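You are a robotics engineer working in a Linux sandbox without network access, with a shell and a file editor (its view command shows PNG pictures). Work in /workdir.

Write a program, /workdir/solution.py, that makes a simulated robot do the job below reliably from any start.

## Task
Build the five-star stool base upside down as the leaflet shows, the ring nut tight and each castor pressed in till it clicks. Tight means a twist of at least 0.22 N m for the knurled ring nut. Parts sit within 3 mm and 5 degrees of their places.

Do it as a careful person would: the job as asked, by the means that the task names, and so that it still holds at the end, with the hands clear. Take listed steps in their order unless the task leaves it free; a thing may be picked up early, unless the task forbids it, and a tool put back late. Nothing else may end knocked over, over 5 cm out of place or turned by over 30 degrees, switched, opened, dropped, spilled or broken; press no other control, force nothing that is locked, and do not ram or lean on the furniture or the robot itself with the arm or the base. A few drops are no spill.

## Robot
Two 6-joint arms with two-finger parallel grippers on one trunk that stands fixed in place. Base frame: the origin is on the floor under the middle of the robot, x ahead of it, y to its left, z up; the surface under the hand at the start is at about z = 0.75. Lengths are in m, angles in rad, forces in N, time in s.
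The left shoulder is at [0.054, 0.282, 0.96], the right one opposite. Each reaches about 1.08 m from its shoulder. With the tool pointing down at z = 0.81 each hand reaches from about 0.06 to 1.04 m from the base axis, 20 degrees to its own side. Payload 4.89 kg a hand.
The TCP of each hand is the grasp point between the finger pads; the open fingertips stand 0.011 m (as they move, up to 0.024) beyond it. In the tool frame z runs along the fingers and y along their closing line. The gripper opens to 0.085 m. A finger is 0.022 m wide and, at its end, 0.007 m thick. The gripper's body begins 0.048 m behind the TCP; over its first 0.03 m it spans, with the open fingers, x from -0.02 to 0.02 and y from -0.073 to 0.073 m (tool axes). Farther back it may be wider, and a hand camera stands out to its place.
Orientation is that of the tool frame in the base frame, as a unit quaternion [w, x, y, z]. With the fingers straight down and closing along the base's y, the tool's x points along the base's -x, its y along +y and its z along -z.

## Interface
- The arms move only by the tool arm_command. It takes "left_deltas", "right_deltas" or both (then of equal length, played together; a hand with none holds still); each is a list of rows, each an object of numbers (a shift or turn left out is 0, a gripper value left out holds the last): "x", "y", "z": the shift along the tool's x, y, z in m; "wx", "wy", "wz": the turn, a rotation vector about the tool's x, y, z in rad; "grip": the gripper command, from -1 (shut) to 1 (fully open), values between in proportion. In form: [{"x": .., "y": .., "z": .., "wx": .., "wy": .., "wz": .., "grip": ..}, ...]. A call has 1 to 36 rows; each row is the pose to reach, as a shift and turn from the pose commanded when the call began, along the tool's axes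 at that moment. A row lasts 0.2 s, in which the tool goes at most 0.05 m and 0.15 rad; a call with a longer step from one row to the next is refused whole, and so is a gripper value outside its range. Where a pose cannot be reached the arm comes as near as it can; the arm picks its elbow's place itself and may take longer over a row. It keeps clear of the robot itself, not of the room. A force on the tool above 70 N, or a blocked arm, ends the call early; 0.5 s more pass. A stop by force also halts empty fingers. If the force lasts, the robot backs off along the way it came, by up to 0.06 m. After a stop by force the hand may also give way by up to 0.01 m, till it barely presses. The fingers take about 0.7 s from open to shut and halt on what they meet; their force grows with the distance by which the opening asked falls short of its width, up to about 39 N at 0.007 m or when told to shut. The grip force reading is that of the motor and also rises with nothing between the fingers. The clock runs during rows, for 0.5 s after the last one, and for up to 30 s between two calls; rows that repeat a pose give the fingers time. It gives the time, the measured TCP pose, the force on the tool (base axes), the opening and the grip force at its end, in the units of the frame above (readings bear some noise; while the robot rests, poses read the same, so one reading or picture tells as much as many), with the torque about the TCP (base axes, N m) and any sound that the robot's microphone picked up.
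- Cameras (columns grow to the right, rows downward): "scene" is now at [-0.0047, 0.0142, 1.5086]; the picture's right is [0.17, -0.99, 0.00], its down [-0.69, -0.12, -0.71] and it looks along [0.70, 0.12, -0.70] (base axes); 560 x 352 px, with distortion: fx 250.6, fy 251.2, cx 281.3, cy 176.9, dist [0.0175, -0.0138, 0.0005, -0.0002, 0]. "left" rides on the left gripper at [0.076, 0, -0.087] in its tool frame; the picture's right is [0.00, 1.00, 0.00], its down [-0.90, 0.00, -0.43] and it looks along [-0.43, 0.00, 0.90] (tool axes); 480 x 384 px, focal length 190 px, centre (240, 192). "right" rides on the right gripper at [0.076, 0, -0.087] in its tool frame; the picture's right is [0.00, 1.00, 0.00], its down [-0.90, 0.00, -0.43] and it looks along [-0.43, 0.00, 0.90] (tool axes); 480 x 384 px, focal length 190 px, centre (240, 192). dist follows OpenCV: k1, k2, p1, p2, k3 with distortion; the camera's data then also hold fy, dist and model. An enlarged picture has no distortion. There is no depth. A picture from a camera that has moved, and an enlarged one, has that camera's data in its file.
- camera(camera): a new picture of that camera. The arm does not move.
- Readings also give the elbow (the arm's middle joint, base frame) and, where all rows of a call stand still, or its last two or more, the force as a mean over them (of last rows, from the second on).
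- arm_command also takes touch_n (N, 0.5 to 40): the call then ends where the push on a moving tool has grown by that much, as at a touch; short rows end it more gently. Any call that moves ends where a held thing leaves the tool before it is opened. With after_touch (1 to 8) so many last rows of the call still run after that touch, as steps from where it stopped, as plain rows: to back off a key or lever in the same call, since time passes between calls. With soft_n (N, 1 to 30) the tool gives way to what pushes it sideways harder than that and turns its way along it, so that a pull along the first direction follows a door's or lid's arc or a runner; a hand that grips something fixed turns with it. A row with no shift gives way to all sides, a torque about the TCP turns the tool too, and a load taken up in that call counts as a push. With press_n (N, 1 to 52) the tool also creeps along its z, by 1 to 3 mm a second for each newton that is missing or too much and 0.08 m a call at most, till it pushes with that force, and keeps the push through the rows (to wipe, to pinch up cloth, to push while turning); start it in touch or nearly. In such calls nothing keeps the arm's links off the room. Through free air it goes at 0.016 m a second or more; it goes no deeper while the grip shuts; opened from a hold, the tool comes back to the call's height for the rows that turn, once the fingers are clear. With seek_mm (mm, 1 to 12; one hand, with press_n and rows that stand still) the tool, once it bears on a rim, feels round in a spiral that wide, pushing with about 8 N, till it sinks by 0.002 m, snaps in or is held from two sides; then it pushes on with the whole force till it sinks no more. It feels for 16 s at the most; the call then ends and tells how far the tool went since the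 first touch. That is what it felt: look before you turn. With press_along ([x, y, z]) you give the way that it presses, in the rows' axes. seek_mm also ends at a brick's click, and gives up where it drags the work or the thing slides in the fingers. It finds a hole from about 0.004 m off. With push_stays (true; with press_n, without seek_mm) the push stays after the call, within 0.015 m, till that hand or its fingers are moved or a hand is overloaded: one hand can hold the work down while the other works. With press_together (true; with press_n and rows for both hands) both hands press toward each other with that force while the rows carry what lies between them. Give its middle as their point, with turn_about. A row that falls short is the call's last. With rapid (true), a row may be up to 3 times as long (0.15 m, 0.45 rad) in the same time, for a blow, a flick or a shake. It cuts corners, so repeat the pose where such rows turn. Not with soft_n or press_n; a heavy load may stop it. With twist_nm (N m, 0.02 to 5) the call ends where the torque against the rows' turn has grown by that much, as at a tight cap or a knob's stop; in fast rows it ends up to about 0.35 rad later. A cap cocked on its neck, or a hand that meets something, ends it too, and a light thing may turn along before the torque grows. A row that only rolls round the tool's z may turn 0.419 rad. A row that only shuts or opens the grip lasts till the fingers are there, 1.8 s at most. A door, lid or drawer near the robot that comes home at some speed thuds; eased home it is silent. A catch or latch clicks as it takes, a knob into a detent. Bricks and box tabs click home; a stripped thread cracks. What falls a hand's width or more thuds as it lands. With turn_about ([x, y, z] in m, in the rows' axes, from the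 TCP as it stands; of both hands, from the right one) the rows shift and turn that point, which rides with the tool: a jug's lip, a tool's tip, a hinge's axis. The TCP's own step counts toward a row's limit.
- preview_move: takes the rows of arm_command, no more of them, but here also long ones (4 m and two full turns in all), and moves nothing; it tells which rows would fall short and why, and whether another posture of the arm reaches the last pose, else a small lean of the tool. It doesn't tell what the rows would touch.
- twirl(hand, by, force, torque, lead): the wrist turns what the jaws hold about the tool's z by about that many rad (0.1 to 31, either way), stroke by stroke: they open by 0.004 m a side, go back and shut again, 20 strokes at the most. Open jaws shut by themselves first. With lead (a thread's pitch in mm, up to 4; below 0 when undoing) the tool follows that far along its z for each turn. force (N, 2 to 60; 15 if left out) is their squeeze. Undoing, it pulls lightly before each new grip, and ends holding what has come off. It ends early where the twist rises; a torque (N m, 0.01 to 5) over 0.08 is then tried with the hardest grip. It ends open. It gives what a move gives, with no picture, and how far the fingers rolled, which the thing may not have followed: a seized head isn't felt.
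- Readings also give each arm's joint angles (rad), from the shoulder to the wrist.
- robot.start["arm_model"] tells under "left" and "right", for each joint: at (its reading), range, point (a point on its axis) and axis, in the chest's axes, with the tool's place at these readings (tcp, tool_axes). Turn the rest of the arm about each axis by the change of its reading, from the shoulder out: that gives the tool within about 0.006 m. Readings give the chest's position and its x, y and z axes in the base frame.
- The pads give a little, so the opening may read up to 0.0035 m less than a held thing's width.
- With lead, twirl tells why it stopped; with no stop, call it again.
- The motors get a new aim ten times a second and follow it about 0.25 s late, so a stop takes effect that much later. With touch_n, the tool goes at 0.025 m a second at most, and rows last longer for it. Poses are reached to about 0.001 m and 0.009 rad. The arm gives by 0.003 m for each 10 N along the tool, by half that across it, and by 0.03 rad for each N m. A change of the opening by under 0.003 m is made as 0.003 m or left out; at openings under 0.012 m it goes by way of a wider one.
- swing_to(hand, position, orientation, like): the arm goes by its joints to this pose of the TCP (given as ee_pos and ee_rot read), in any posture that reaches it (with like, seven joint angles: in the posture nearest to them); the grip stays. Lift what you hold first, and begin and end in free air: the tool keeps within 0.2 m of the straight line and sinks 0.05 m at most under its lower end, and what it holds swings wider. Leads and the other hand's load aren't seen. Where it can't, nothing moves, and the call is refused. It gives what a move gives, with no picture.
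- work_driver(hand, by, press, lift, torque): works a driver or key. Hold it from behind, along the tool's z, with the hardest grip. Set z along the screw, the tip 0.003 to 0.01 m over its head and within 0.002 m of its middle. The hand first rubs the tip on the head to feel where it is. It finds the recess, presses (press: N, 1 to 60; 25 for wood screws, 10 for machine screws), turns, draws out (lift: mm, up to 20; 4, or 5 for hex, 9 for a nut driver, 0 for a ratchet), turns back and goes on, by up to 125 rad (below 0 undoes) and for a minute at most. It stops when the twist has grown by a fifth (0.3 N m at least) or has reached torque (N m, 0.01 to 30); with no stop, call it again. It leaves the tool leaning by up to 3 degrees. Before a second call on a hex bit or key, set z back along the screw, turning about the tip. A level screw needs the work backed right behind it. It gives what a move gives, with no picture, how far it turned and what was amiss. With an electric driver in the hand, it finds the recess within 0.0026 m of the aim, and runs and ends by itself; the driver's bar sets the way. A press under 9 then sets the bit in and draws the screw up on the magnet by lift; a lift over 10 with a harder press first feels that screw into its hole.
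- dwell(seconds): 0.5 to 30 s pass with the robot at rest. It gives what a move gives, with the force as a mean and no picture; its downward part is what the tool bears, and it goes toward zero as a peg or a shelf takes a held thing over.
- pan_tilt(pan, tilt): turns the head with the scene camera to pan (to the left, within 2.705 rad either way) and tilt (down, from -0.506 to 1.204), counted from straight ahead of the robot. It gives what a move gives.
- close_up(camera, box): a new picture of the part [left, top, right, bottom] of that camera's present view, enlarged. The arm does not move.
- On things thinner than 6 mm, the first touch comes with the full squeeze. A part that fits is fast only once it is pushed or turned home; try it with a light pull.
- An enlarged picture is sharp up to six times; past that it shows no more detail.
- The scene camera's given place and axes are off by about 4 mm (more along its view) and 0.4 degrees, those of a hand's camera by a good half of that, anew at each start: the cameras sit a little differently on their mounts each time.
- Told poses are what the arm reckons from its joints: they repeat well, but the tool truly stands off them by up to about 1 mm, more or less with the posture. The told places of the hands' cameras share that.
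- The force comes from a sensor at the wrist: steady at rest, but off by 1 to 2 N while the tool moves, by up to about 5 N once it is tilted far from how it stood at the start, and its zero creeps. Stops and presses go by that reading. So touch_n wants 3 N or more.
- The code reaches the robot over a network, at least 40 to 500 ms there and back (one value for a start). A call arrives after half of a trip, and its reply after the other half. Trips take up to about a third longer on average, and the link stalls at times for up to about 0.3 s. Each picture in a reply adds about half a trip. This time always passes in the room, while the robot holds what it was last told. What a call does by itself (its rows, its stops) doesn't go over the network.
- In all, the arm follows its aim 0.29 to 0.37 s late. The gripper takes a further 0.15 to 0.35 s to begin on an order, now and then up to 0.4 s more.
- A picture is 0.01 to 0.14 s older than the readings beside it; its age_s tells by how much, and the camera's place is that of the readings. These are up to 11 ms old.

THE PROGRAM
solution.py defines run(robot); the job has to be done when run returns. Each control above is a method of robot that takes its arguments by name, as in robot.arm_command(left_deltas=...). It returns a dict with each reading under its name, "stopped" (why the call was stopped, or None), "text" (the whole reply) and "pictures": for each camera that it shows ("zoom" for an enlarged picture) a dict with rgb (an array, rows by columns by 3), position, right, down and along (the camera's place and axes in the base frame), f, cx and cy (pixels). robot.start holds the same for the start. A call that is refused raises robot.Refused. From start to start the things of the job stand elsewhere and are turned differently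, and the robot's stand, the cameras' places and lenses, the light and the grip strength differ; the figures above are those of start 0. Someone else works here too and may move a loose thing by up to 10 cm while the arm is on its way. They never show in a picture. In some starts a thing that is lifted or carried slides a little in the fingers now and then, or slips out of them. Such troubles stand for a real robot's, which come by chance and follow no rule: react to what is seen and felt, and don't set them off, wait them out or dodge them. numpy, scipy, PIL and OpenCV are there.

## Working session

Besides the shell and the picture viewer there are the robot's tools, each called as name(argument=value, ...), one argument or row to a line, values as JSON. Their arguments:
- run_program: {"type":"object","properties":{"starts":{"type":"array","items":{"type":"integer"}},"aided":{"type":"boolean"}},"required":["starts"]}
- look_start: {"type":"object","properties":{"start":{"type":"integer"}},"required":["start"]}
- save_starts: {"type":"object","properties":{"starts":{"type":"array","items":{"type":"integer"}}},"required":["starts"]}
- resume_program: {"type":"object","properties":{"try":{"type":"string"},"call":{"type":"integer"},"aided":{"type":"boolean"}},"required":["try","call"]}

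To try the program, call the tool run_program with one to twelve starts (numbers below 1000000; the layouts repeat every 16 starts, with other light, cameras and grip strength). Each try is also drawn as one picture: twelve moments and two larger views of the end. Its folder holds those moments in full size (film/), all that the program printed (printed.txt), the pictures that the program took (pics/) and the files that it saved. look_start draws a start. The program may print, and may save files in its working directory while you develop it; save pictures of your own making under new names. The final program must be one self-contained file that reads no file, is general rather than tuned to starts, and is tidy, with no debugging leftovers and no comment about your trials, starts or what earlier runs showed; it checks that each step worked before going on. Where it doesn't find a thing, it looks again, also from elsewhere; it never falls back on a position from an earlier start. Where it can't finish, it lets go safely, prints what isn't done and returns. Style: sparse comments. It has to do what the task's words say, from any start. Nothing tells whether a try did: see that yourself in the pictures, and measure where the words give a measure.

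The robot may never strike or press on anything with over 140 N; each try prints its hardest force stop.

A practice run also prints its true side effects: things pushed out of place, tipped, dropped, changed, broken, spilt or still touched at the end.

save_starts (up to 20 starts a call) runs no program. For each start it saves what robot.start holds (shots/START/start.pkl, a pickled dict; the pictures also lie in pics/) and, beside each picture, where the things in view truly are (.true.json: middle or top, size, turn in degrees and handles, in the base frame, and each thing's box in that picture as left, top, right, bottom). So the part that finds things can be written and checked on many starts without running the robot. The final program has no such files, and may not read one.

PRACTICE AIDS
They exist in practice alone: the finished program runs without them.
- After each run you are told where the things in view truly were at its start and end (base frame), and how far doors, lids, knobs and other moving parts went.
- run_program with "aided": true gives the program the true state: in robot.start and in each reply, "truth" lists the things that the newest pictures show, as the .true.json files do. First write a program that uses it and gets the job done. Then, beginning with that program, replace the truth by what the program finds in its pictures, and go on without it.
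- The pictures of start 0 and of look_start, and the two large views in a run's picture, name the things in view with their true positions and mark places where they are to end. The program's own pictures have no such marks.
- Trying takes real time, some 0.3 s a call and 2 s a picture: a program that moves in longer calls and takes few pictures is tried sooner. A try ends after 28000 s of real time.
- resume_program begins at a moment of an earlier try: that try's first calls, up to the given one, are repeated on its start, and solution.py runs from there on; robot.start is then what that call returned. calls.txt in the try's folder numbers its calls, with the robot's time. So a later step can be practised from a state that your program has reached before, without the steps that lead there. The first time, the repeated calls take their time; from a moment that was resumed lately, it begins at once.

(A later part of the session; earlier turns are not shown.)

```bash
cd /workdir; ls; wc -l src/*.py dev/*.py; cat build.py; cat dev/hooks.py dev/full.py
```

```text
build.py
dev
pics
runs
shots
solution.py
src
start0
tools_truth.py
    93 src/10_geom.py
   255 src/20_shapes.py
   288 src/30_vision.py
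   134 src/40_bench.py
   136 src/50_arm.py
   199 src/60_plan.py
   375 src/70_job.py
    35 dev/base.py
   122 dev/dimfit.py
    13 dev/f1.py
    27 dev/f2.py
    33 dev/f3.py
    16 dev/f4.py
    11 dev/f5.py
    40 dev/f6.py
     3 dev/full.py
    46 dev/hooks.py
    26 dev/off.py
    20 dev/p1.py
    29 dev/p2.py
    18 dev/p3.py
    34 dev/p4.py
    19 dev/rec.py
    12 dev/sheet.py
  1484 dev/sol.py
     9 dev/t1.py
    12 dev/t2.py
    13 dev/t3.py
     5 dev/t4.py
    19 dev/t5.py
     6 dev/t6.py
     4 dev/v0.py
     5 dev/v1.py
  3541 total
"""build.py [dev SCRIPT [checkpoint.pkl]]  -> solution.py"""
import sys,glob,base64
src=''.join(open(f).read() for f in sorted(glob.glob('/workdir/src/[0-8]*.py')))
if len(sys.argv)>1:
    src+=open('/workdir/dev/hooks.py').read()
    src+='STATE = %r\n'%(base64.b64encode(open(sys.argv[3],'rb').read()) if len(sys.argv)>3 else None)
    src+=open('/workdir/dev/'+sys.argv[2]).read()
else:
    src=''.join(l for l in src.splitlines(True) if not l.rstrip().endswith('# DEV')).rstrip()+'\n'
open('/workdir/solution.py','w').write(src)
compile(src,'solution.py','exec')

# DEV HOOKS
import pickle, time, base64
np.set_printoptions(precision=2, suppress=True, linewidth=200)
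RECORDS, CALLS, LOG = [], [0], open('log.txt', 'w')
SHAPES = {s.name: s for s in (*KIT, LEAFLET, LEG_BOARD, CASTOR_BOARD)}
CLOCK = [0]
def log(*a):
    print(f'[{CALLS[0]} t{CLOCK[0]:.0f} c{time.process_time():.0f}]', *[round(float(x), 2) if isinstance(x, (float, np.floating)) else x for x in a], file=LOG, flush=True)
def note(thing, view, match):
    if match.pose is None: return log('  see', thing.shape.name, 'nothing')
    d = apply(match.pose, thing.shape.middle) - thing.middle
    log('  see#%d' % len(RECORDS), thing.shape.name, round(match.score, 2), 'moved', d, rotvec(match.pose @ inv(thing.pose)) / DEG, 'at', match.pose[:3, 3], 'tilt', tilt_of(match.pose) / DEG)
    RECORDS.append(dict(call=view.call, shape=thing.shape.name, before=thing.pose, pose=match.pose, score=match.score, mount=view.hand.mount, cast=view.hand.cast,
                        pic=view.meta, screens=[(getattr(s, 'name', None) or 2 * s.side, p) for s, p in view.screens]))
    pickle.dump(RECORDS, open('records.pkl', 'wb'))
_vi = View.__init__
def _view_init(self, picture, hand):
    _vi(self, picture, hand); self.call = CALLS[0]; self.meta = {k: v for k, v in picture.items() if k != 'rgb'}
View.__init__ = _view_init
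class Spy:
    def __init__(s, r): s._r = r; s.start = r.start; s.Refused = r.Refused
    def __getattr__(s, n):
        def f(**k):
            CALLS[0] += 1
            out = getattr(s._r, n)(**k)
            CLOCK[0] = out.get('clock', CLOCK[0])
            if out.get('stopped'): log('   STOP', n, out['stopped'].replace('the force on the tool changed by as much as was asked', 'TOUCH').split('; the commanded pose now')[0][:400])
            extra = {k: v for k, v in out.items() if k not in s._r.start and k not in ('stopped', 'text', 'pictures', 'truth', 'taken') and not any(w in k for w in ('mean force', 'joints allow', 'of its own', 'stopped in row', '_ee_', 'contact_force', 'wrist_torque', 'finger_gap', 'grasp_force', 'joint angles', 'elbow', 'chest', 'head pan', 'clock'))}
            if extra: log('   EXTRA', n, str(extra)[:400])
            return out
        return f
def checkpoint(job, name=''):
    T = job.bench.things
    state = dict(things=[(t.shape.name, t.pose, t.seat and (t.seat.parent and T.index(t.seat.parent), t.seat.place), {k: v for k, v in vars(t).items() if k not in ('shape', 'pose', 'seat')}) for t in T],
                 hands=[(h.mount, h.cast, h.calibrated, h.camera, {k: v for k, v in h.lens.items() if k != 'rgb'}) for h in job.hands], site=job.planner.site, poses=[(h.pose, h.parked) for h in job.hands], call=CALLS[0])
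    pickle.dump(state, open('cp%d.pkl' % CALLS[0], 'wb'))
def restore(robot, blob):
    state = pickle.loads(base64.b64decode(blob)); CALLS[0] = state['call']; log('RESUMED', CALLS[0])
    robot.start = dict(robot.start, pictures={n: dict(h[4], rgb=np.zeros((384, 480, 3))) for n, h in zip(('left', 'right'), state['hands'])})
    job = Job(robot); T = job.bench.things
    for n, p, s, extra in state['things']: T.append(Thing(SHAPES[n], p)); vars(T[-1]).update(extra)
    for t, (n, p, s, _) in zip(T, state['things']): t.seat = s and Seat(None if s[0] is None else T[s[0]], s[1])
    for h, s in zip(job.hands, state['hands']):
        h.mount, h.cast, h.calibrated, h.camera = s[:4]
    return job
_run = run
def run(robot):
    t = time.time(); _run(Spy(robot)); log('END real', time.time() - t)
```

```bash
cd /workdir; cat src/00*.py src/10_geom.py src/20_shapes.py
```

```text
"""Builds the five-star stool base: hub, legs, plate, ring nut, sleeves, castors.

Parts are found and measured by fitting edge models to the hand cameras' pictures.
Lengths are in mm, angles in rad, and poses are 4 x 4 matrices in the base frame.
"""
from collections import namedtuple
from functools import cached_property, reduce
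from itertools import cycle, product

import cv2
import numpy as np
from numpy.linalg import inv, norm
from scipy.spatial.transform import Rotation

X, Y, Z = np.eye(3)
DEG = np.pi / 180
TABLE = 750.0
BOARD = 9.0


# ---------------------------------------------------------------- geometry

def shift(*offset):
    pose = np.eye(4)
    pose[:3, 3] = np.hstack(offset)
    return pose


def turn(vector):
    pose = np.eye(4)
    pose[:3, :3] = cv2.Rodrigues(np.array(vector, float))[0]
    return pose


def frame(x, y, z, origin):
    pose = np.eye(4)
    pose[:3] = np.column_stack([x, y, z, origin])
    return pose


def apply(pose, points):
    """Points carried by one pose or by each of a stack of poses."""
    moved = np.asarray(points) @ np.swapaxes(pose[..., :3, :3], -1, -2)
    return moved + (pose[..., None, :3, 3] if np.ndim(points) > 1 else pose[..., :3, 3])


def about(point, vector):
    return shift(point) @ turn(vector) @ shift(-np.asarray(point))


def rotvec(pose):
    return Rotation.from_matrix(pose[:3, :3]).as_rotvec()


def unit(v):
    return v / (norm(v, axis=-1, keepdims=True) + 1e-12)


def bend(a, b):
    """The shortest turn from one direction to another."""
    return unit(np.cross(a, b)) * np.arccos(np.clip(a @ b, -1, 1))


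def attitude_of(pose):
    return shift(-pose[:3, 3]) @ pose


def level(angle):
    return np.array([np.cos(angle), np.sin(angle), 0])


def tilt_of(pose):
    return np.arccos(np.clip(pose[..., 2, 2], -1, 1))


def spins(step, span=360):
    return [turn(Z * a * DEG) for a in np.arange(0, span, step)]


def leans(*angles):
    return [np.eye(4)] + [turn(level(a * DEG) * b * DEG) for b in angles for a in range(0, 360, 45)]


def around(point, radius):
    return point + radius * unit(np.array(list(product((-1.0, 0, 1), repeat=3))))


def disc(radius, step):
    side = np.arange(-(radius // step), radius // step + 1) * step
    x, y = np.meshgrid(side, side)
    return np.dstack([x, y, 0.0 * x])[np.hypot(x, y) <= radius]


# ---------------------------------------------------------------- part models

def slab(v, low, high):
    return np.abs(v - (low + high) / 2) - (high - low) / 2


def common(*distances):
    return reduce(np.maximum, distances)


def joined(*distances):
    return reduce(np.minimum, distances)


def radial(x, y):
    return np.sqrt(x * x + y * y)


def ring(radius, z, x=0, y=0, arc=(0, 360), spacing=2.0):
    count = max(int((arc[1] - arc[0]) * DEG * radius / spacing), 20)
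    a = np.linspace(*arc, count, endpoint=False) * DEG
    return np.column_stack([x + radius * np.cos(a), y + radius * np.sin(a), z + 0 * a,
                            -np.sin(a), np.cos(a), 0 * a])


def line(*corners, spacing=2.0):
    rows = []
    for p, q in zip(np.array(corners, float), np.array(corners[1:], float)):
        count = max(int(norm(q - p) / spacing), 2)
        part = (np.arange(count)[:, None] + 0.7) / (count + 0.4)
        rows.append(np.hstack([p + part * (q - p), np.tile(unit(q - p), (count, 1))]))
    return np.vstack(rows)


def placed(pose, edges):
    edges = np.vstack(edges)
    return np.hstack([apply(pose, edges[:, :3]), edges[:, 3:] @ pose[:3, :3].T])


def mirrored(*edges):
    return [*edges, placed(np.diag([1.0, -1, 1, 1]), edges)]


class Shape:
    """A rigid part: a distance function, sharp edges (point, tangent), and the blunt edges and round
    flanks that show in profile only. Its stroke is how far it goes into its seat."""
    RAY = np.cumsum(np.geomspace(0.8, 5, 48)).astype(np.float32)
    blunt = flanks = ()
    round = False
    rests = (np.eye(4),)
    yaws = (np.eye(4),)
    grain, cover, sure = 3.0, 0.25, 0.55
    stroke = 0.0

    def __init__(self):
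        self.edges = np.vstack(self.edges)
        self.middle = np.array(self.middle, float)
        self.radius = norm(self.edges[:, :3] - self.middle, axis=1).max()
        _, first = np.unique(self.edges[:, :3] // 7, axis=0, return_index=True)
        self.hull = self.edges[first, :3]
        self.sketches = {}

    def hides(self, points, eye):
        points = points.astype(np.float32)
        ray = unit(eye.astype(np.float32) - points)
        steps = self.RAY[self.RAY < 1.5 * self.radius]
        x, y, z = (points[:, k, None] + ray[:, k, None] * steps for k in range(3))
        return (self.solid(x, y, z) < -0.2).any(axis=1)

    def outline(self, eye):
        """The edges that show from a point given in the part's own frame."""
        edges = [self.edges]
        for edge in self.blunt:
            edges.append(edge[self.solid(*(edge[:, :3] + 1.5 * unit(edge[:, :3] - eye)).T) > -0.15])
        for pose, radius, low, high in self.flanks:
            x, y, _ = apply(inv(pose), eye)
            half = np.arccos(min(radius / (np.hypot(x, y) + 1e-9), 1))
            for side in (-half, half):
                foot = radius * level(np.arctan2(y, x) + side)
                edge = placed(pose, [line(foot + Z * low, foot + Z * high, spacing=1.2)])
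                edges.append(edge[self.solid(*edge[:, :3].T) < 0.5])
        edges = np.vstack(edges)
        edges = edges[np.abs((unit(eye - edges[:, :3]) * edges[:, 3:]).sum(axis=1)) < 0.96]
        return edges[~self.hides(edges[:, :3], eye)]

    def sketch(self, eye):
        """A thinned outline, shared between nearby viewpoints."""
        offset = eye - self.middle
        key = (*np.round(unit(offset) * 6).astype(int), round(2 * np.log(norm(offset))))
        if key not in self.sketches:
            edges = self.outline(eye)
            edges = edges if len(edges) > 20 else self.edges
            self.sketches[key] = edges[np.linspace(0, len(edges) - 1, 110).astype(int)]
        return self.sketches[key]

    def distance(self, pose, points):
        local = (points - pose[:3, 3]) @ pose[:3, :3]
        return self.solid(local[..., 0], local[..., 1], local[..., 2])

    def bottom(self, pose):
        return apply(pose, self.edges[:, :3])[:, 2].min()


class Hub(Shape):
    name, colours, middle, yaws = 'hub', ('dark',), (0, 0, 36), spins(6, 72)
    edges = [placed(spin, mirrored(
        line((27.24, 0, 36), (27.24, 11.4, 36), (39.1, 11.4, 36), (39.1, 6.5, 36),
             (52.36, 6.5, 36), (52.36, 30.3, 36), (48.69, 35.37, 36)),
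        line((52.36, 0, 1.6), (52.36, 30.3, 1.6), (48.69, 35.37, 1.6), spacing=3),
        line((52.36, 6.5, 6), (52.36, 6.5, 35), spacing=4))) for spin in spins(72)]
    edges += [ring(18.67, 65.8)]

    @staticmethod
    def solid(x, y, z):
        r = radial(x, y)
        a = np.abs((np.arctan2(y, x) + 36 * DEG) % (72 * DEG) - 36 * DEG)
        u, v = r * np.cos(a), r * np.sin(a)
        body = common(u - 52.36, r * np.cos(a - 36 * DEG) - 60.18, slab(z, 0, 36))
        slot = common(4 - z, 27.24 - u, joined(v - 6.5, common(u - 39.1, v - 11.4)))
        return joined(common(body, -slot), common(r - 22.4, r + z - 86, slab(z, 0, 65.8)))


class Leg(Shape):
    """Its frame is the hub's when it sits in the first slot."""
    name, colours, middle, yaws = 'leg', ('dark', 'light'), (118, 0, 28), spins(4)
    flanks = [(shift(193, 0, 0), 15.25, 4, 32)]
    grain, stroke = 4.0, 33.5

    def __init__(self):
        def rim(x, inset=0.0, drop=0.0):
            return x, self.half_width(x) - inset, self.height(x) - drop

        half = [line((27.7, 0, 36), (27.7, 10.95, 36), (38.7, 10.95, 36), (38.7, 6.05, 36),
                     (53.2, 6.05, 36), rim(53.2), spacing=1.2),
                line(rim(53.2, drop=1), rim(177, drop=1), spacing=4),
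                line((27.7, 10.95, 9), (27.7, 10.95, 36), spacing=3),
                line((53.2, 14.6, 33), (53.2, 14.6, 0), (177, 9.5, 0), spacing=8)]
        for near in 59.56 + 28.69 * np.arange(4):
            a, b = rim(near, 2.67), rim(near + 24.54, 2.67)
            half.append(line((a[0], 0, a[2]), a, b, (b[0], 0, b[2]), spacing=2.5))
        self.edges = mirrored(*half) + [ring(15.35, 33.8, 193, spacing=1.2), ring(8.0, 33.3, 193)]
        super().__init__()

    @staticmethod
    def half_width(x):
        return 14.64 - 0.04167 * (x - 53)

    @staticmethod
    def height(x):
        return 35.9 - 0.0913 * (x - 53)

    def solid(self, x, y, z):
        v = np.abs(y)
        tee = joined(common(slab(x, 27.7, 38.7), v - 10.95), common(slab(x, 30, 56), v - 6.05))
        beam = common(slab(x, 53.2, 181), v - self.half_width(x), z - self.height(x) + 1, -z)
        boss = common(slab(radial(x - 193, y), 8.3, 15.25), slab(z, 0, 33.8))
        return joined(common(tee, slab(z, 5, 36)), beam, boss)


class Plate(Shape):
    name, colours, middle, round = 'retaining plate', ('light', 'wood'), (0, 0, 10), True
    stroke = 30.0
    edges = [ring(48.45, 4.2), ring(48.45, 0, spacing=6), ring(27.7, 16), ring(22.86, 16),
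             ring(22.86, 1.4)]

    @staticmethod
    def solid(x, y, z):
        r = radial(x, y)
        return joined(common(slab(r, 22.86, 48.45), slab(z, 0, 4.2)),
                      common(slab(r, 22.86, 27.7), slab(z, 0, 16)))


class Nut(Shape):
    name, colours, middle, round = 'ring nut', ('red',), (0, 0, 8), True
    stroke = 14.0
    edges = [ring(28.17, 15.4), ring(22.6, 15.4), ring(22.6, 1.5), ring(28.17, 0.5, spacing=4)]

    @staticmethod
    def solid(x, y, z):
        return common(slab(radial(x, y), 22.6, 28.17), slab(z, 0, 15.4))


class Sleeve(Shape):
    name, colours, middle, round = 'sleeve', ('light',), (0, 0, 15), True
    rests = [np.eye(4)] + [spin @ turn(Y * 80 * DEG) for spin in spins(15)] + [turn(Y * np.pi)]
    edges = [ring(11.5, 23.5, spacing=1.2), ring(11.5, 20, spacing=1.5), ring(5.7, 22.6, spacing=1.2),
             ring(7.7, 0.6, spacing=1.2)]
    flanks = [(np.eye(4), 8.0, 2.5, 20)]
    grain, stroke = 2.0, 20.0

    @staticmethod
    def solid(x, y, z):
        r = radial(x, y)
        outer = joined(common(r - 8, r - z - 7.1, slab(z, 0, 23)), common(r - 11.5, slab(z, 20, 23.5)))
        return common(outer, 5.7 + np.maximum(z - 22.6, 0) - r)


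class Castor(Shape):
    """Its origin is the stem's tip; the stem runs along z and the wheels trail along x."""
    name, colours, middle, yaws = 'castor', ('dark',), (16, 0, 58.1), spins(12)
    stroke = 19.1
    AXLE = frame(Z, -X, -Y, middle)
    rests = [turn(X * 90 * DEG), turn(X * -90 * DEG), turn(Y * 108 * DEG), turn(Y * -73 * DEG)]
    edges = mirrored(placed(AXLE, [
        ring(15.86, 24.5, spacing=3), ring(20.86, 24.5), ring(23.4, 6.86), ring(29.3, 21.1, arc=(98, 256)),
        line((-4, 29, 0), (-4, 29, 21), spacing=1.5), line((-7.1, -28.4, 0), (-7.1, -28.4, 21), spacing=1.5),
        line((-3.6, 26, 0), (-3.6, 26, 21)), line((-6.4, -25.4, 0), (-6.4, -25.4, 21))]))
    edges += [ring(4.2, 0), ring(9, 19.1), ring(9, 21.6)]
    blunt = mirrored(placed(AXLE, [ring(23.44, 24.5), ring(24.88, 23.05), ring(24.88, 8.3)]))
    flanks = [(AXLE, 24.9, 9, 22), (AXLE, 24.9, -22, -9), (AXLE, 29.3, -21, 21),
              (np.eye(4), 5.45, 2, 18), (np.eye(4), 9.15, 22, 32)]

    @staticmethod
    def solid(x, y, z):
        r, q, v = radial(x - 16, z - 58.1), radial(x, y), np.abs(y)
        wheels = common(r - 24.88, slab(v, 6.86, 24.5), (r + np.abs(v - 15.68) - 32.25) * 0.7)
        hood = common(slab(r, 26.2, 29.3), v - 21.1, z + 0.054 * x - 53.4)
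        stem = joined(common(q - 5.4, q - z - 4.2, slab(z, 0, 30)), common(q - 9, slab(z, 19.1, 42)))
        return joined(wheels, hood, stem, common(r - 20, v - 7))


class Board(Shape):
    """A plywood board with round posts, each given as x, y, radius and height."""
    colours, middle, yaws, grain = ('wood',), (0, 0, BOARD), spins(2), 6.0

    def __init__(self, name, length, posts):
        self.name, self.half, self.posts = name, (length / 2, 108.0), posts
        a, b = self.half
        self.edges = mirrored(line((a, 0, BOARD), (a, b, BOARD), (-a, b, BOARD), (-a, 0, BOARD), spacing=6))
        self.edges += [ring(radius, height, x, y, spacing=4) for x, y, radius, height in posts]
        super().__init__()

    def solid(self, x, y, z):
        posts = [common(radial(x - a, y - b) - radius, z - height) for a, b, radius, height in self.posts]
        return joined(common(np.abs(x) - self.half[0], np.abs(y) - self.half[1], z - BOARD), *posts)


class Leaflet(Shape):
    name, colours, middle, grain = 'leaflet', ('light',), (10, 0, 17), 8.0
    yaws = [turn(Z * a * DEG) for a in range(-40, 41, 2)]
    edges = mirrored(line((0, 0, 0), (0, 212, 0), (60, 212, 104), spacing=6))

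    @staticmethod
    def solid(x, y, z):
        return common(slab(x, 0, 191), np.abs(y) - 212, z - 262, 0.5 * z - 0.866 * x)


HUB, LEG, PLATE, NUT, SLEEVE, CASTOR, LEAFLET = Hub(), Leg(), Plate(), Nut(), Sleeve(), Castor(), Leaflet()
KIT = {HUB: 1, LEG: 5, PLATE: 1, NUT: 1, SLEEVE: 5, CASTOR: 5}
HOLDERS = [(-149.5 + 70 * k, 20 if k % 2 else -51.5, 11.5, 27.0) for k in range(5)]
LEG_BOARD = Board('leg board', 411, [(151, 41, 11.5, 19.0)])
CASTOR_BOARD = Board('castor board', 369, HOLDERS + [(-149 + 67.5 * k, 76.5, 5, 17.0) for k in range(5)])


cat: 'src/00*.py': No such file or directory
```

```bash
cd /workdir; cat src/30_vision.py src/40_bench.py
```

```text
# ---------------------------------------------------------------- vision

Match = namedtuple('Match', 'pose score')
CHROMA = {'green': (-0.17, -0.11), 'wood': (0.1, -0.25), 'grey': (0.0, 0.0), 'red': (0.6, -0.08),
          'orange': (0.38, -0.45), 'blue': (-0.18, 0.28)}
FREE = (20, 20, 20, 0.3, 0.3, 0.3)
NEAR = (20, 20, 2.5, 0.3, 0.3, 0.3)
LEVEL = (20, 20, 2.5, 0.0002, 0.0002, 0.3)
FLAT = (20, 20, 0.3, 0.0002, 0.0002, 0.3)
BINS = 12


class View:
    """One picture of a hand's camera."""

    def __init__(self, picture, hand):
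        self.rgb, self.f, self.hand = np.asarray(picture['rgb'], np.float32), picture['f'], hand
        self.centre = np.array([picture['cx'], picture['cy']]) - 0.5
        self.size = np.array(self.rgb.shape[1::-1])
        self.told = camera_pose(picture)
        self.screens = []
        self.maps = {}

    @property
    def pose(self):
        return self.told @ self.hand.mount

    @property
    def eye(self):
        return self.pose[:3, 3]

    def project(self, points):
        pose = self.pose
        local = (points - pose[:3, 3]) @ pose[:3, :3]
        return local[..., :2] / np.maximum(local[..., 2:], 1) * self.f + self.centre

    def ground(self, pixels, height):
        rays = np.column_stack([(pixels - self.centre) / self.f, np.ones(len(pixels))]) @ self.pose[:3, :3].T
        return self.eye + rays * (height - self.eye[2]) / np.minimum(rays[:, 2:], -0.01)

    def inset(self, points):
        pixels = self.project(points)
        return np.minimum(pixels, self.size - 1 - pixels).min(axis=-1)

    def scale(self, point):
        return self.f / max((point - self.eye) @ self.pose[:3, 2], 1)

    def screened(self, points):
        """Which points lie behind the fingers or another known thing."""
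        hidden = np.zeros(len(points), bool)
        rays = unit(self.eye - points)
        for shape, pose in self.screens:
            offset = apply(pose, shape.middle) - points
            along = (offset * rays).sum(axis=1)
            near = (norm(offset - rays * along[:, None], axis=1) < shape.radius) & (along > -shape.radius)
            if near.any():
                steps = np.maximum(along[near, None] + np.arange(-shape.radius, shape.radius, 3), 2.5)
                probes = points[near, None] + rays[near, None] * steps[..., None]
                hidden[near] |= (shape.distance(pose, probes) < np.minimum(steps / 10 - 0.5, 0.7)).any(axis=1)
        return hidden

    @cached_property
    def gradient(self):
        soft = cv2.GaussianBlur(np.sqrt(self.rgb + 4) * 16, (0, 0), 0.8)
        return cv2.Sobel(soft, -1, 1, 0) / 8, cv2.Sobel(soft, -1, 0, 1) / 8

    @cached_property
    def noise(self):
        return max(2.5, 3.2 * np.percentile(norm(np.dstack(self.gradient), axis=2), 25))

    @cached_property
    def tones(self):
        soft = np.log(cv2.GaussianBlur(self.rgb, (0, 0), 1.0) + 6)
        return soft[..., 1], soft[..., ::2] - soft[..., 1:2]

    def cast(self):
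        """The camera's colour cast, from the green of the bench."""
        chroma = self.tones[1].reshape(-1, 2)
        greenness = np.minimum(-chroma[:, 0], -chroma[:, 1])
        return np.median(chroma[greenness > np.percentile(greenness, 82)], axis=0) - CHROMA['green']

    @cached_property
    def colours(self):
        light, chroma = self.tones
        kind = norm(chroma[..., None, :] - self.hand.cast - np.float32([*CHROMA.values()]), axis=3).argmin(axis=2)
        masks = {name: kind == k for k, name in enumerate(CHROMA)}
        bench = kind < 2
        light = light - np.median((light - 0.15 * kind)[bench] if bench.any() else light)
        masks['dark'], masks['light'] = masks['grey'] & (light < 0.05), masks['grey'] & (light > -0.1)
        return masks

    def share(self, colours, points, width):
        """How much of a patch of that width round each point has one of the colours."""
        mask = np.any([self.colours[c] for c in colours], axis=0).astype(np.float32)
        side = int(width * self.scale(points.mean(axis=0))) | 1
        u, v = np.clip(np.rint(self.project(points)), 0, self.size - 1).astype(int).T
        return cv2.blur(mask, (side, side))[v, u]

    def nearness(self, blur):
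        """For each edge direction, how near each pixel is to such an edge; -1 beyond the picture."""
        blur = 1.4 ** round(np.log(max(blur, 1)) / np.log(1.4))
        if blur not in self.maps:
            gx, gy = self.gradient
            strongest = (gx * gx + gy * gy).argmax(axis=2)[..., None]
            gx, gy = (np.take_along_axis(g, strongest, 2)[..., 0] for g in (gx, gy))
            found = cv2.Canny(np.int16(gx * 50), np.int16(gy * 50), 30 * self.noise, 50 * self.noise,
                              L2gradient=True) > 0
            angle = np.arctan2(gy, gx) / np.pi * BINS
            maps = []
            for k in range(BINS):
                alike = found & (np.abs((angle - k + BINS / 2) % BINS - BINS / 2) < 1.3)
                near = np.exp(-0.5 * (cv2.distanceTransform(np.uint8(~alike), cv2.DIST_L2, 3).clip(0, 99) / blur) ** 2)
                maps.append(np.pad(np.int8(near * 100), 1, constant_values=-1))
            self.maps[blur] = np.array(maps)
        return self.maps[blur]

    def edges_near(self, pixels, normals, reach):
        """The offset along each normal to the likeliest edge, and whether there is one."""
        steps = np.linspace(-reach, reach, 2 * int(min(4 * reach, 24)) + 1)
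        probes = (pixels[:, None] + normals[:, None] * steps[:, None]).astype(np.float32)
        gx, gy = (cv2.remap(g, probes, None, cv2.INTER_CUBIC) for g in self.gradient)
        nx, ny = normals.T[..., None, None]
        across, along = norm(gx * nx + gy * ny, axis=2), norm(gy * nx - gx * ny, axis=2)
        peak = (across > self.noise) & (along < 0.5 * across)
        peak[:, 1:-1] &= (across[:, 1:-1] >= across[:, :-2]) & (across[:, 1:-1] > across[:, 2:])
        peak[:, [0, -1]] = False
        merit = peak * np.sqrt(across) * np.exp(-(steps / reach) ** 2)
        return steps[merit.argmax(axis=1)], peak.any(axis=1)

    def visible(self, shape, pose):
        edges = shape.outline(apply(inv(pose), self.eye))
        edges = edges[self.inset(apply(pose, edges[:, :3])) > 3]
        return edges[~self.screened(apply(pose, edges[:, :3]))]

    def trace(self, pose, edges):
        points = apply(pose, edges[:, :3])
        pixels = self.project(points)
        tangents = unit(self.project(points + 0.1 * edges[:, 3:] @ pose[:3, :3].T) - pixels)
        return points, pixels, tangents[:, ::-1] * (-1, 1)


def camera_pose(picture):
    axes = np.column_stack([picture[k] for k in ('right', 'down', 'along')])
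    return frame(*Rotation.from_matrix(axes).as_matrix().T, np.array(picture['position']) * 1000)


def support(shape, pose, views):
    """The share of the part's outline that the pictures confirm."""
    hits = [np.zeros(3)]
    for view in views:
        edges = view.visible(shape, pose)
        if len(edges):
            points, pixels, normals = view.trace(pose, edges)
            hits.append(view.edges_near(pixels, normals, max(1.3, 0.55 * view.scale(points[0])))[1])
    return np.hstack(hits).mean()


def misfit(view, pose, edges, pivot, reach):
    """Edge errors in pixels, and their slopes by a move of the part and by one of the camera."""
    points, pixels, normals = view.trace(pose, edges)
    reach = max(reach * view.scale(pivot), 1.8)
    offsets, found = view.edges_near(pixels, normals, reach)
    axes = view.pose[:3, :3]
    local = (points - view.eye) @ axes
    slope = np.column_stack([normals, -(normals * local[:, :2]).sum(axis=1) / local[:, 2]]) * view.f / local[:, 2:]
    by_part = np.hstack([slope @ axes.T, np.cross(points - pivot, slope @ axes.T)])
    by_camera = -np.hstack([slope, np.cross(local, slope)])
    return np.column_stack([offsets, 0 * offsets + 0.22 * reach, by_part, by_camera])[found]


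def solve(rows, spread, drift):
    """A robust least-squares step, held to a prior of that spread from which it has drifted so far."""
    offsets, widths, slopes = rows[:, 0], rows[:, 1], rows[:, 2:2 + len(spread)]
    stiffness = (1.5 / np.array(spread)) ** 2
    step = np.zeros(len(spread))
    for power in (0.5, 1, 1, 1, 2, 2):
        weights = (1 + ((offsets - slopes @ step) / widths) ** 2) ** -power
        step = np.linalg.solve(slopes.T @ (slopes * weights[:, None]) + np.diag(stiffness),
                               slopes.T @ (weights * offsets) - stiffness * drift)
    return step


def fit(shape, pose, views, spread=FREE, reaches=(3, 2.5, 2, 1.5, 1, 1, 0.6, 0.5)):
    drift = np.zeros(6)
    for k, reach in enumerate(reaches):
        if k % 3 == 0:
            seen = [(view, view.visible(shape, pose)) for view in views]
        pivot = apply(pose, shape.middle)
        rows = [misfit(view, pose, edges, pivot, reach) for view, edges in seen if len(edges)]
        if not rows:
            return Match(pose, 0.0)
        step = solve(np.vstack(rows), spread, drift)
        drift += step
        pose = shift(step[:3]) @ about(pivot, step[3:]) @ pose
    return Match(pose, support(shape, pose, views))


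def fit_mount(shape, pose, views):
    """Corrects the mount of the camera that took these views of one part."""
    hand = views[0].hand
    for reach in (5, 4, 3, 2, 2, 1.5, 1, 1, 0.6, 0.5):
        pivot = apply(pose, shape.middle)
        rows = np.vstack([misfit(view, pose, view.visible(shape, pose), pivot, reach) for view in views])
        drift = np.r_[np.zeros(6), hand.mount[:3, 3], rotvec(hand.mount)]
        step = solve(rows, FREE + (2, 2, 3, 0.005, 0.005, 0.005), drift)
        pose = shift(step[:3]) @ about(pivot, step[3:6]) @ pose
        hand.mount = hand.mount @ shift(step[6:9]) @ turn(step[9:])
    return Match(pose, support(shape, pose, views))


def rank(shape, view, attitude, places, blur):
    """How well the outline matches with the part's middle at each of these nearby places."""
    centre = places.mean(axis=0)
    pose = shift(centre) @ attitude @ shift(-shape.middle)
    edges = shape.sketch(apply(inv(pose), view.eye))
    points, _, normals = view.trace(pose, edges)
    maps = view.nearness(blur * view.scale(centre))
    bins = np.rint(np.arctan2(normals[:, 1], normals[:, 0]) / np.pi * BINS).astype(np.int32) % BINS
    axes = view.pose[:3, :3]
    body, moves = np.float32((points - view.eye) @ axes), np.float32((places - centre) @ axes)
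    zoom = np.float32(view.f) / (moves[:, 2:] + body[:, 2])
    u, v = (((moves[:, k, None] + body[:, k]) * zoom + np.float32(view.centre[k] + 1.5))
            .clip(0, int(view.size[k]) + 1).astype(np.int32) for k in (0, 1))
    values = maps.take((bins * maps.shape[1] + v) * maps.shape[2] + u)
    return values.sum(axis=1) / np.maximum((values >= 0).sum(axis=1), 0.8 * len(edges)) / 100


def propose(shape, view, trials, blur):
    """Rough matches, best first, from (attitude, places) trials."""
    rough = []
    for attitude, places in trials:
        scores = rank(shape, view, attitude, places, blur)
        rough.append(Match(shift(places[scores.argmax()]) @ attitude @ shift(-shape.middle), scores.max()))
    return sorted(rough, key=lambda match: -match.score)


def apart(shape, a, b):
    """How far two poses of a part differ, in mm at its ends."""
    ends = shape.middle + shape.radius * np.array([Z, -Z] if shape.round else [X, -X, Y, Z])
    return norm(apply(a, ends) - apply(b, ends), axis=1).max()


def distinct(shape, matches, count):
    kept = []
    for match in matches:
        if all(apart(shape, match.pose, other.pose) > 0.15 * shape.radius + 2 for other in kept):
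            kept.append(match)
            if len(kept) == count:
                break
    return kept


def best_of(matches):
    return max(matches, key=lambda match: match.score, default=Match(None, 0.0))


def track(shape, views, attitudes, places, spread=FREE, tries=3):
    """The best match among these attitudes and places of the part's middle, refined."""
    rough = propose(shape, views[0], [(attitude, places) for attitude in attitudes], 0.45 * shape.grain)
    return best_of(fit(shape, match.pose, views, spread) for match in distinct(shape, rough, tries))


def settle(shape, match, views, spread=FREE):
    """Improves a match by trying tilts, turns and shifts round it, as far as the spread allows."""
    free = spread[3] > 0.1
    yaws = (0,) if shape.round else (0, -5 / shape.radius, 5 / shape.radius)
    tilts = leans(7, 16) if free else leans()
    for _ in range(3):
        if match.score > 0.88:
            break
        middle = apply(match.pose, shape.middle)
        attitudes = [lean @ turn(Z * yaw) @ attitude_of(match.pose) for lean in tilts for yaw in yaws]
        depths = (0, -5, 5) if spread is FREE else (0,)
        places = np.vstack([middle + disc(10, 0.6 * shape.grain) + unit(middle - views[0].eye) * d for d in depths])
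        before, match = match, best_of([match, track(shape, views, attitudes, places, spread, 4)])
        if match.score < before.score + 0.02:
            break
    return match


def flattened(shape, match, views):
    """The match made level, where the pictures bear that out as well."""
    up = max((match.pose[:3, :3] @ rest[2, :3] for rest in shape.rests[:1 if shape.round else 2]), key=lambda v: v[2])
    middle, attitude = apply(match.pose, shape.middle), turn(bend(up, Z)) @ attitude_of(match.pose)
    flat = track(shape, views, [attitude], middle + disc(5, 1), LEVEL)
    return flat if flat.score > match.score - 0.04 else match


# ---------------------------------------------------------------- what lies on the bench

class Thing:
    def __init__(self, shape, pose):
        self.shape, self.pose = shape, pose
        self.seat, self.home = None, False
        self.failures = 0

    @property
    def middle(self):
        return apply(self.pose, self.shape.middle)


class Bench:
    """The known things, and the search for those that are missing."""
    AREA = (510, 1130), (-460, 900)

    def __init__(self):
        self.things = []

    def all(self, *shapes):
        return [thing for thing in self.things if thing.shape in shapes]

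    def loose(self, *shapes):
        return [thing for thing in self.all(*shapes) if thing.seat is None]

    def seated(self, *shapes):
        return [thing for thing in self.all(*shapes) if thing.seat]

    def floor(self, points):
        probes = points * (1, 1, 0) + Z * TABLE
        raised = [board.shape.distance(board.pose, probes) < 0 for board in self.all(LEG_BOARD, CASTOR_BOARD)]
        return TABLE + BOARD * np.any(raised, axis=0) + 0 * points[..., 2]

    def room(self, points, skip=(), radii=0.0):
        """The distance from each point to the nearest thing, reckoned up to 40 mm."""
        room = np.minimum(points[..., 2] - TABLE, 40 + radii)
        for thing in self.things:
            if thing not in skip:
                offsets = points - thing.middle
                near = np.einsum('...i,...i', offsets, offsets) < (1.2 * thing.shape.radius + 40 + radii) ** 2
                if near.any():
                    room[near] = np.minimum(room[near], thing.shape.distance(thing.pose, points[near]))
        return room - radii

    def cells(self, shape, views):
        """Patches of the bench where the colours allow the part, each with its best view."""
        grid = np.meshgrid(*(np.arange(*span, shape.grain) for span in self.AREA), 0.0)
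        places = np.stack(grid, axis=-1).reshape(-1, 3)
        places[:, 2] = self.floor(places) - shape.bottom(shape.rests[0] @ shift(-shape.middle))
        insets = np.array([view.inset(places) for view in views])
        for k, view in enumerate(views):
            mine = places[(insets.argmax(axis=0) == k) & (insets[k] > 12)]
            if len(mine):
                inner = view.share(shape.colours, mine, min(2 * shape.radius, 56))
                outer = view.share(shape.colours, mine, 5 * shape.radius)
                mine = mine[(inner > shape.cover) & (outer < 0.7)]
            for other in self.all(*KIT, LEAFLET):
                mine = mine[other.shape.distance(other.pose, mine) > 5]
            labels = (mine[:, :2] // (16 * shape.grain)) @ (1000, 1)
            for label in np.unique(labels):
                yield view, mine[labels == label]

    def trials(self, shape, places):
        """The ways in which the part can rest at these places."""
        ground = places * (1, 1, 0) + self.floor(places)[:, None] * Z
        for rest in shape.rests:
            raised = ground - Z * shape.bottom(rest @ shift(-shape.middle))
            for yaw in shape.yaws:
                yield yaw @ rest, raised
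        if shape is CASTOR:
            for hole in self.holes():
                if norm((places - hole)[:, :2], axis=1).min() < 22:
                    for yaw in shape.yaws:
                        yield yaw, hole + apply(yaw, shape.middle) + disc(6, 2)

    def holes(self):
        """Where the tip of an upright castor can be."""
        return ([apply(board.pose, (x, y, 12)) for board in self.all(CASTOR_BOARD) for x, y, *_ in HOLDERS]
                + [apply(sleeve.pose, Z * 7) for sleeve in self.seated(SLEEVE)])

    def find(self, shape, count, views):
        """Adds parts of that shape from the views until there are so many."""
        if len(self.all(shape)) >= count:
            return True
        rough = []
        for view, places in self.cells(shape, views):
            matches = propose(shape, view, self.trials(shape, places), 0.5 * shape.grain)
            rough += [(match, view) for match in distinct(shape, matches, 2)]
        rough.sort(key=lambda entry: -entry[0].score)
        spread = NEAR if shape in KIT else FLAT
        reaches = shape.grain * np.array([1.3, 1, 0.8, 0.6, 0.5, 0.4, 0.3, 0.2])
        fine = [(fit(shape, match.pose, [view], spread, reaches), view) for match, view in rough[:8 + 8 * count]]
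        for match, view in sorted(fine, key=lambda entry: -entry[0].score):
            if len(self.all(shape)) < count and match.score > 0.3 and self.vacant(shape, match.pose):
                if shape in KIT:
                    match = flattened(shape, settle(shape, match, [view], NEAR), [view])
                log('  cand', shape.name, apply(match.pose, shape.middle).round(), round(tilt_of(match.pose) / DEG), round(match.score, 2))  # DEV
                if match.score > shape.sure and self.vacant(shape, match.pose):
                    self.things.append(Thing(shape, match.pose))
        return len(self.all(shape)) == count

    def vacant(self, shape, pose):
        points = apply(pose, shape.hull)
        return all(np.mean(other.shape.distance(other.pose, points) < 1) < 0.2
                   and norm(other.middle - apply(pose, shape.middle)) > 15 for other in self.all(*KIT))

    def follow_star(self, view):
        """Moves what is built so far to where the view shows it."""
        star, core = self.seated(*KIT), self.seated(PLATE) or self.seated(HUB)
        shape, middle = core[0].shape, core[0].middle
        match = best_of(track(shape, [view], shape.yaws, middle + spot + disc(45, 3), FLAT, 2) for spot in disc(125, 60))
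        if match.score < 0.5:
            return False

        def fitness(angle):
            move = shift(apply(match.pose, shape.middle)[:2] - middle[:2], 0) @ about(middle, Z * angle)
            return sum(rank(part.shape, view, attitude_of(move @ part.pose), apply(move, [part.middle]), 3)[0]
                       for part in star) - 0.1 * abs(angle), move

        move = max(map(fitness, np.arange(-180, 180, 1.5) * DEG), key=lambda entry: entry[0])[1]
        log('  star', match.score, apply(move, middle) - middle, rotvec(move)[2] / DEG)  # DEV
        for part in star:
            part.pose = move @ part.pose
        return True

    def displace(self, thing, pose):
        """Gives a thing a new pose; what sits in it goes along."""
        for other in self.seated(*KIT):
            if other.seat.parent is thing:
                self.displace(other, pose @ inv(thing.pose) @ other.pose)
        thing.pose = pose
```

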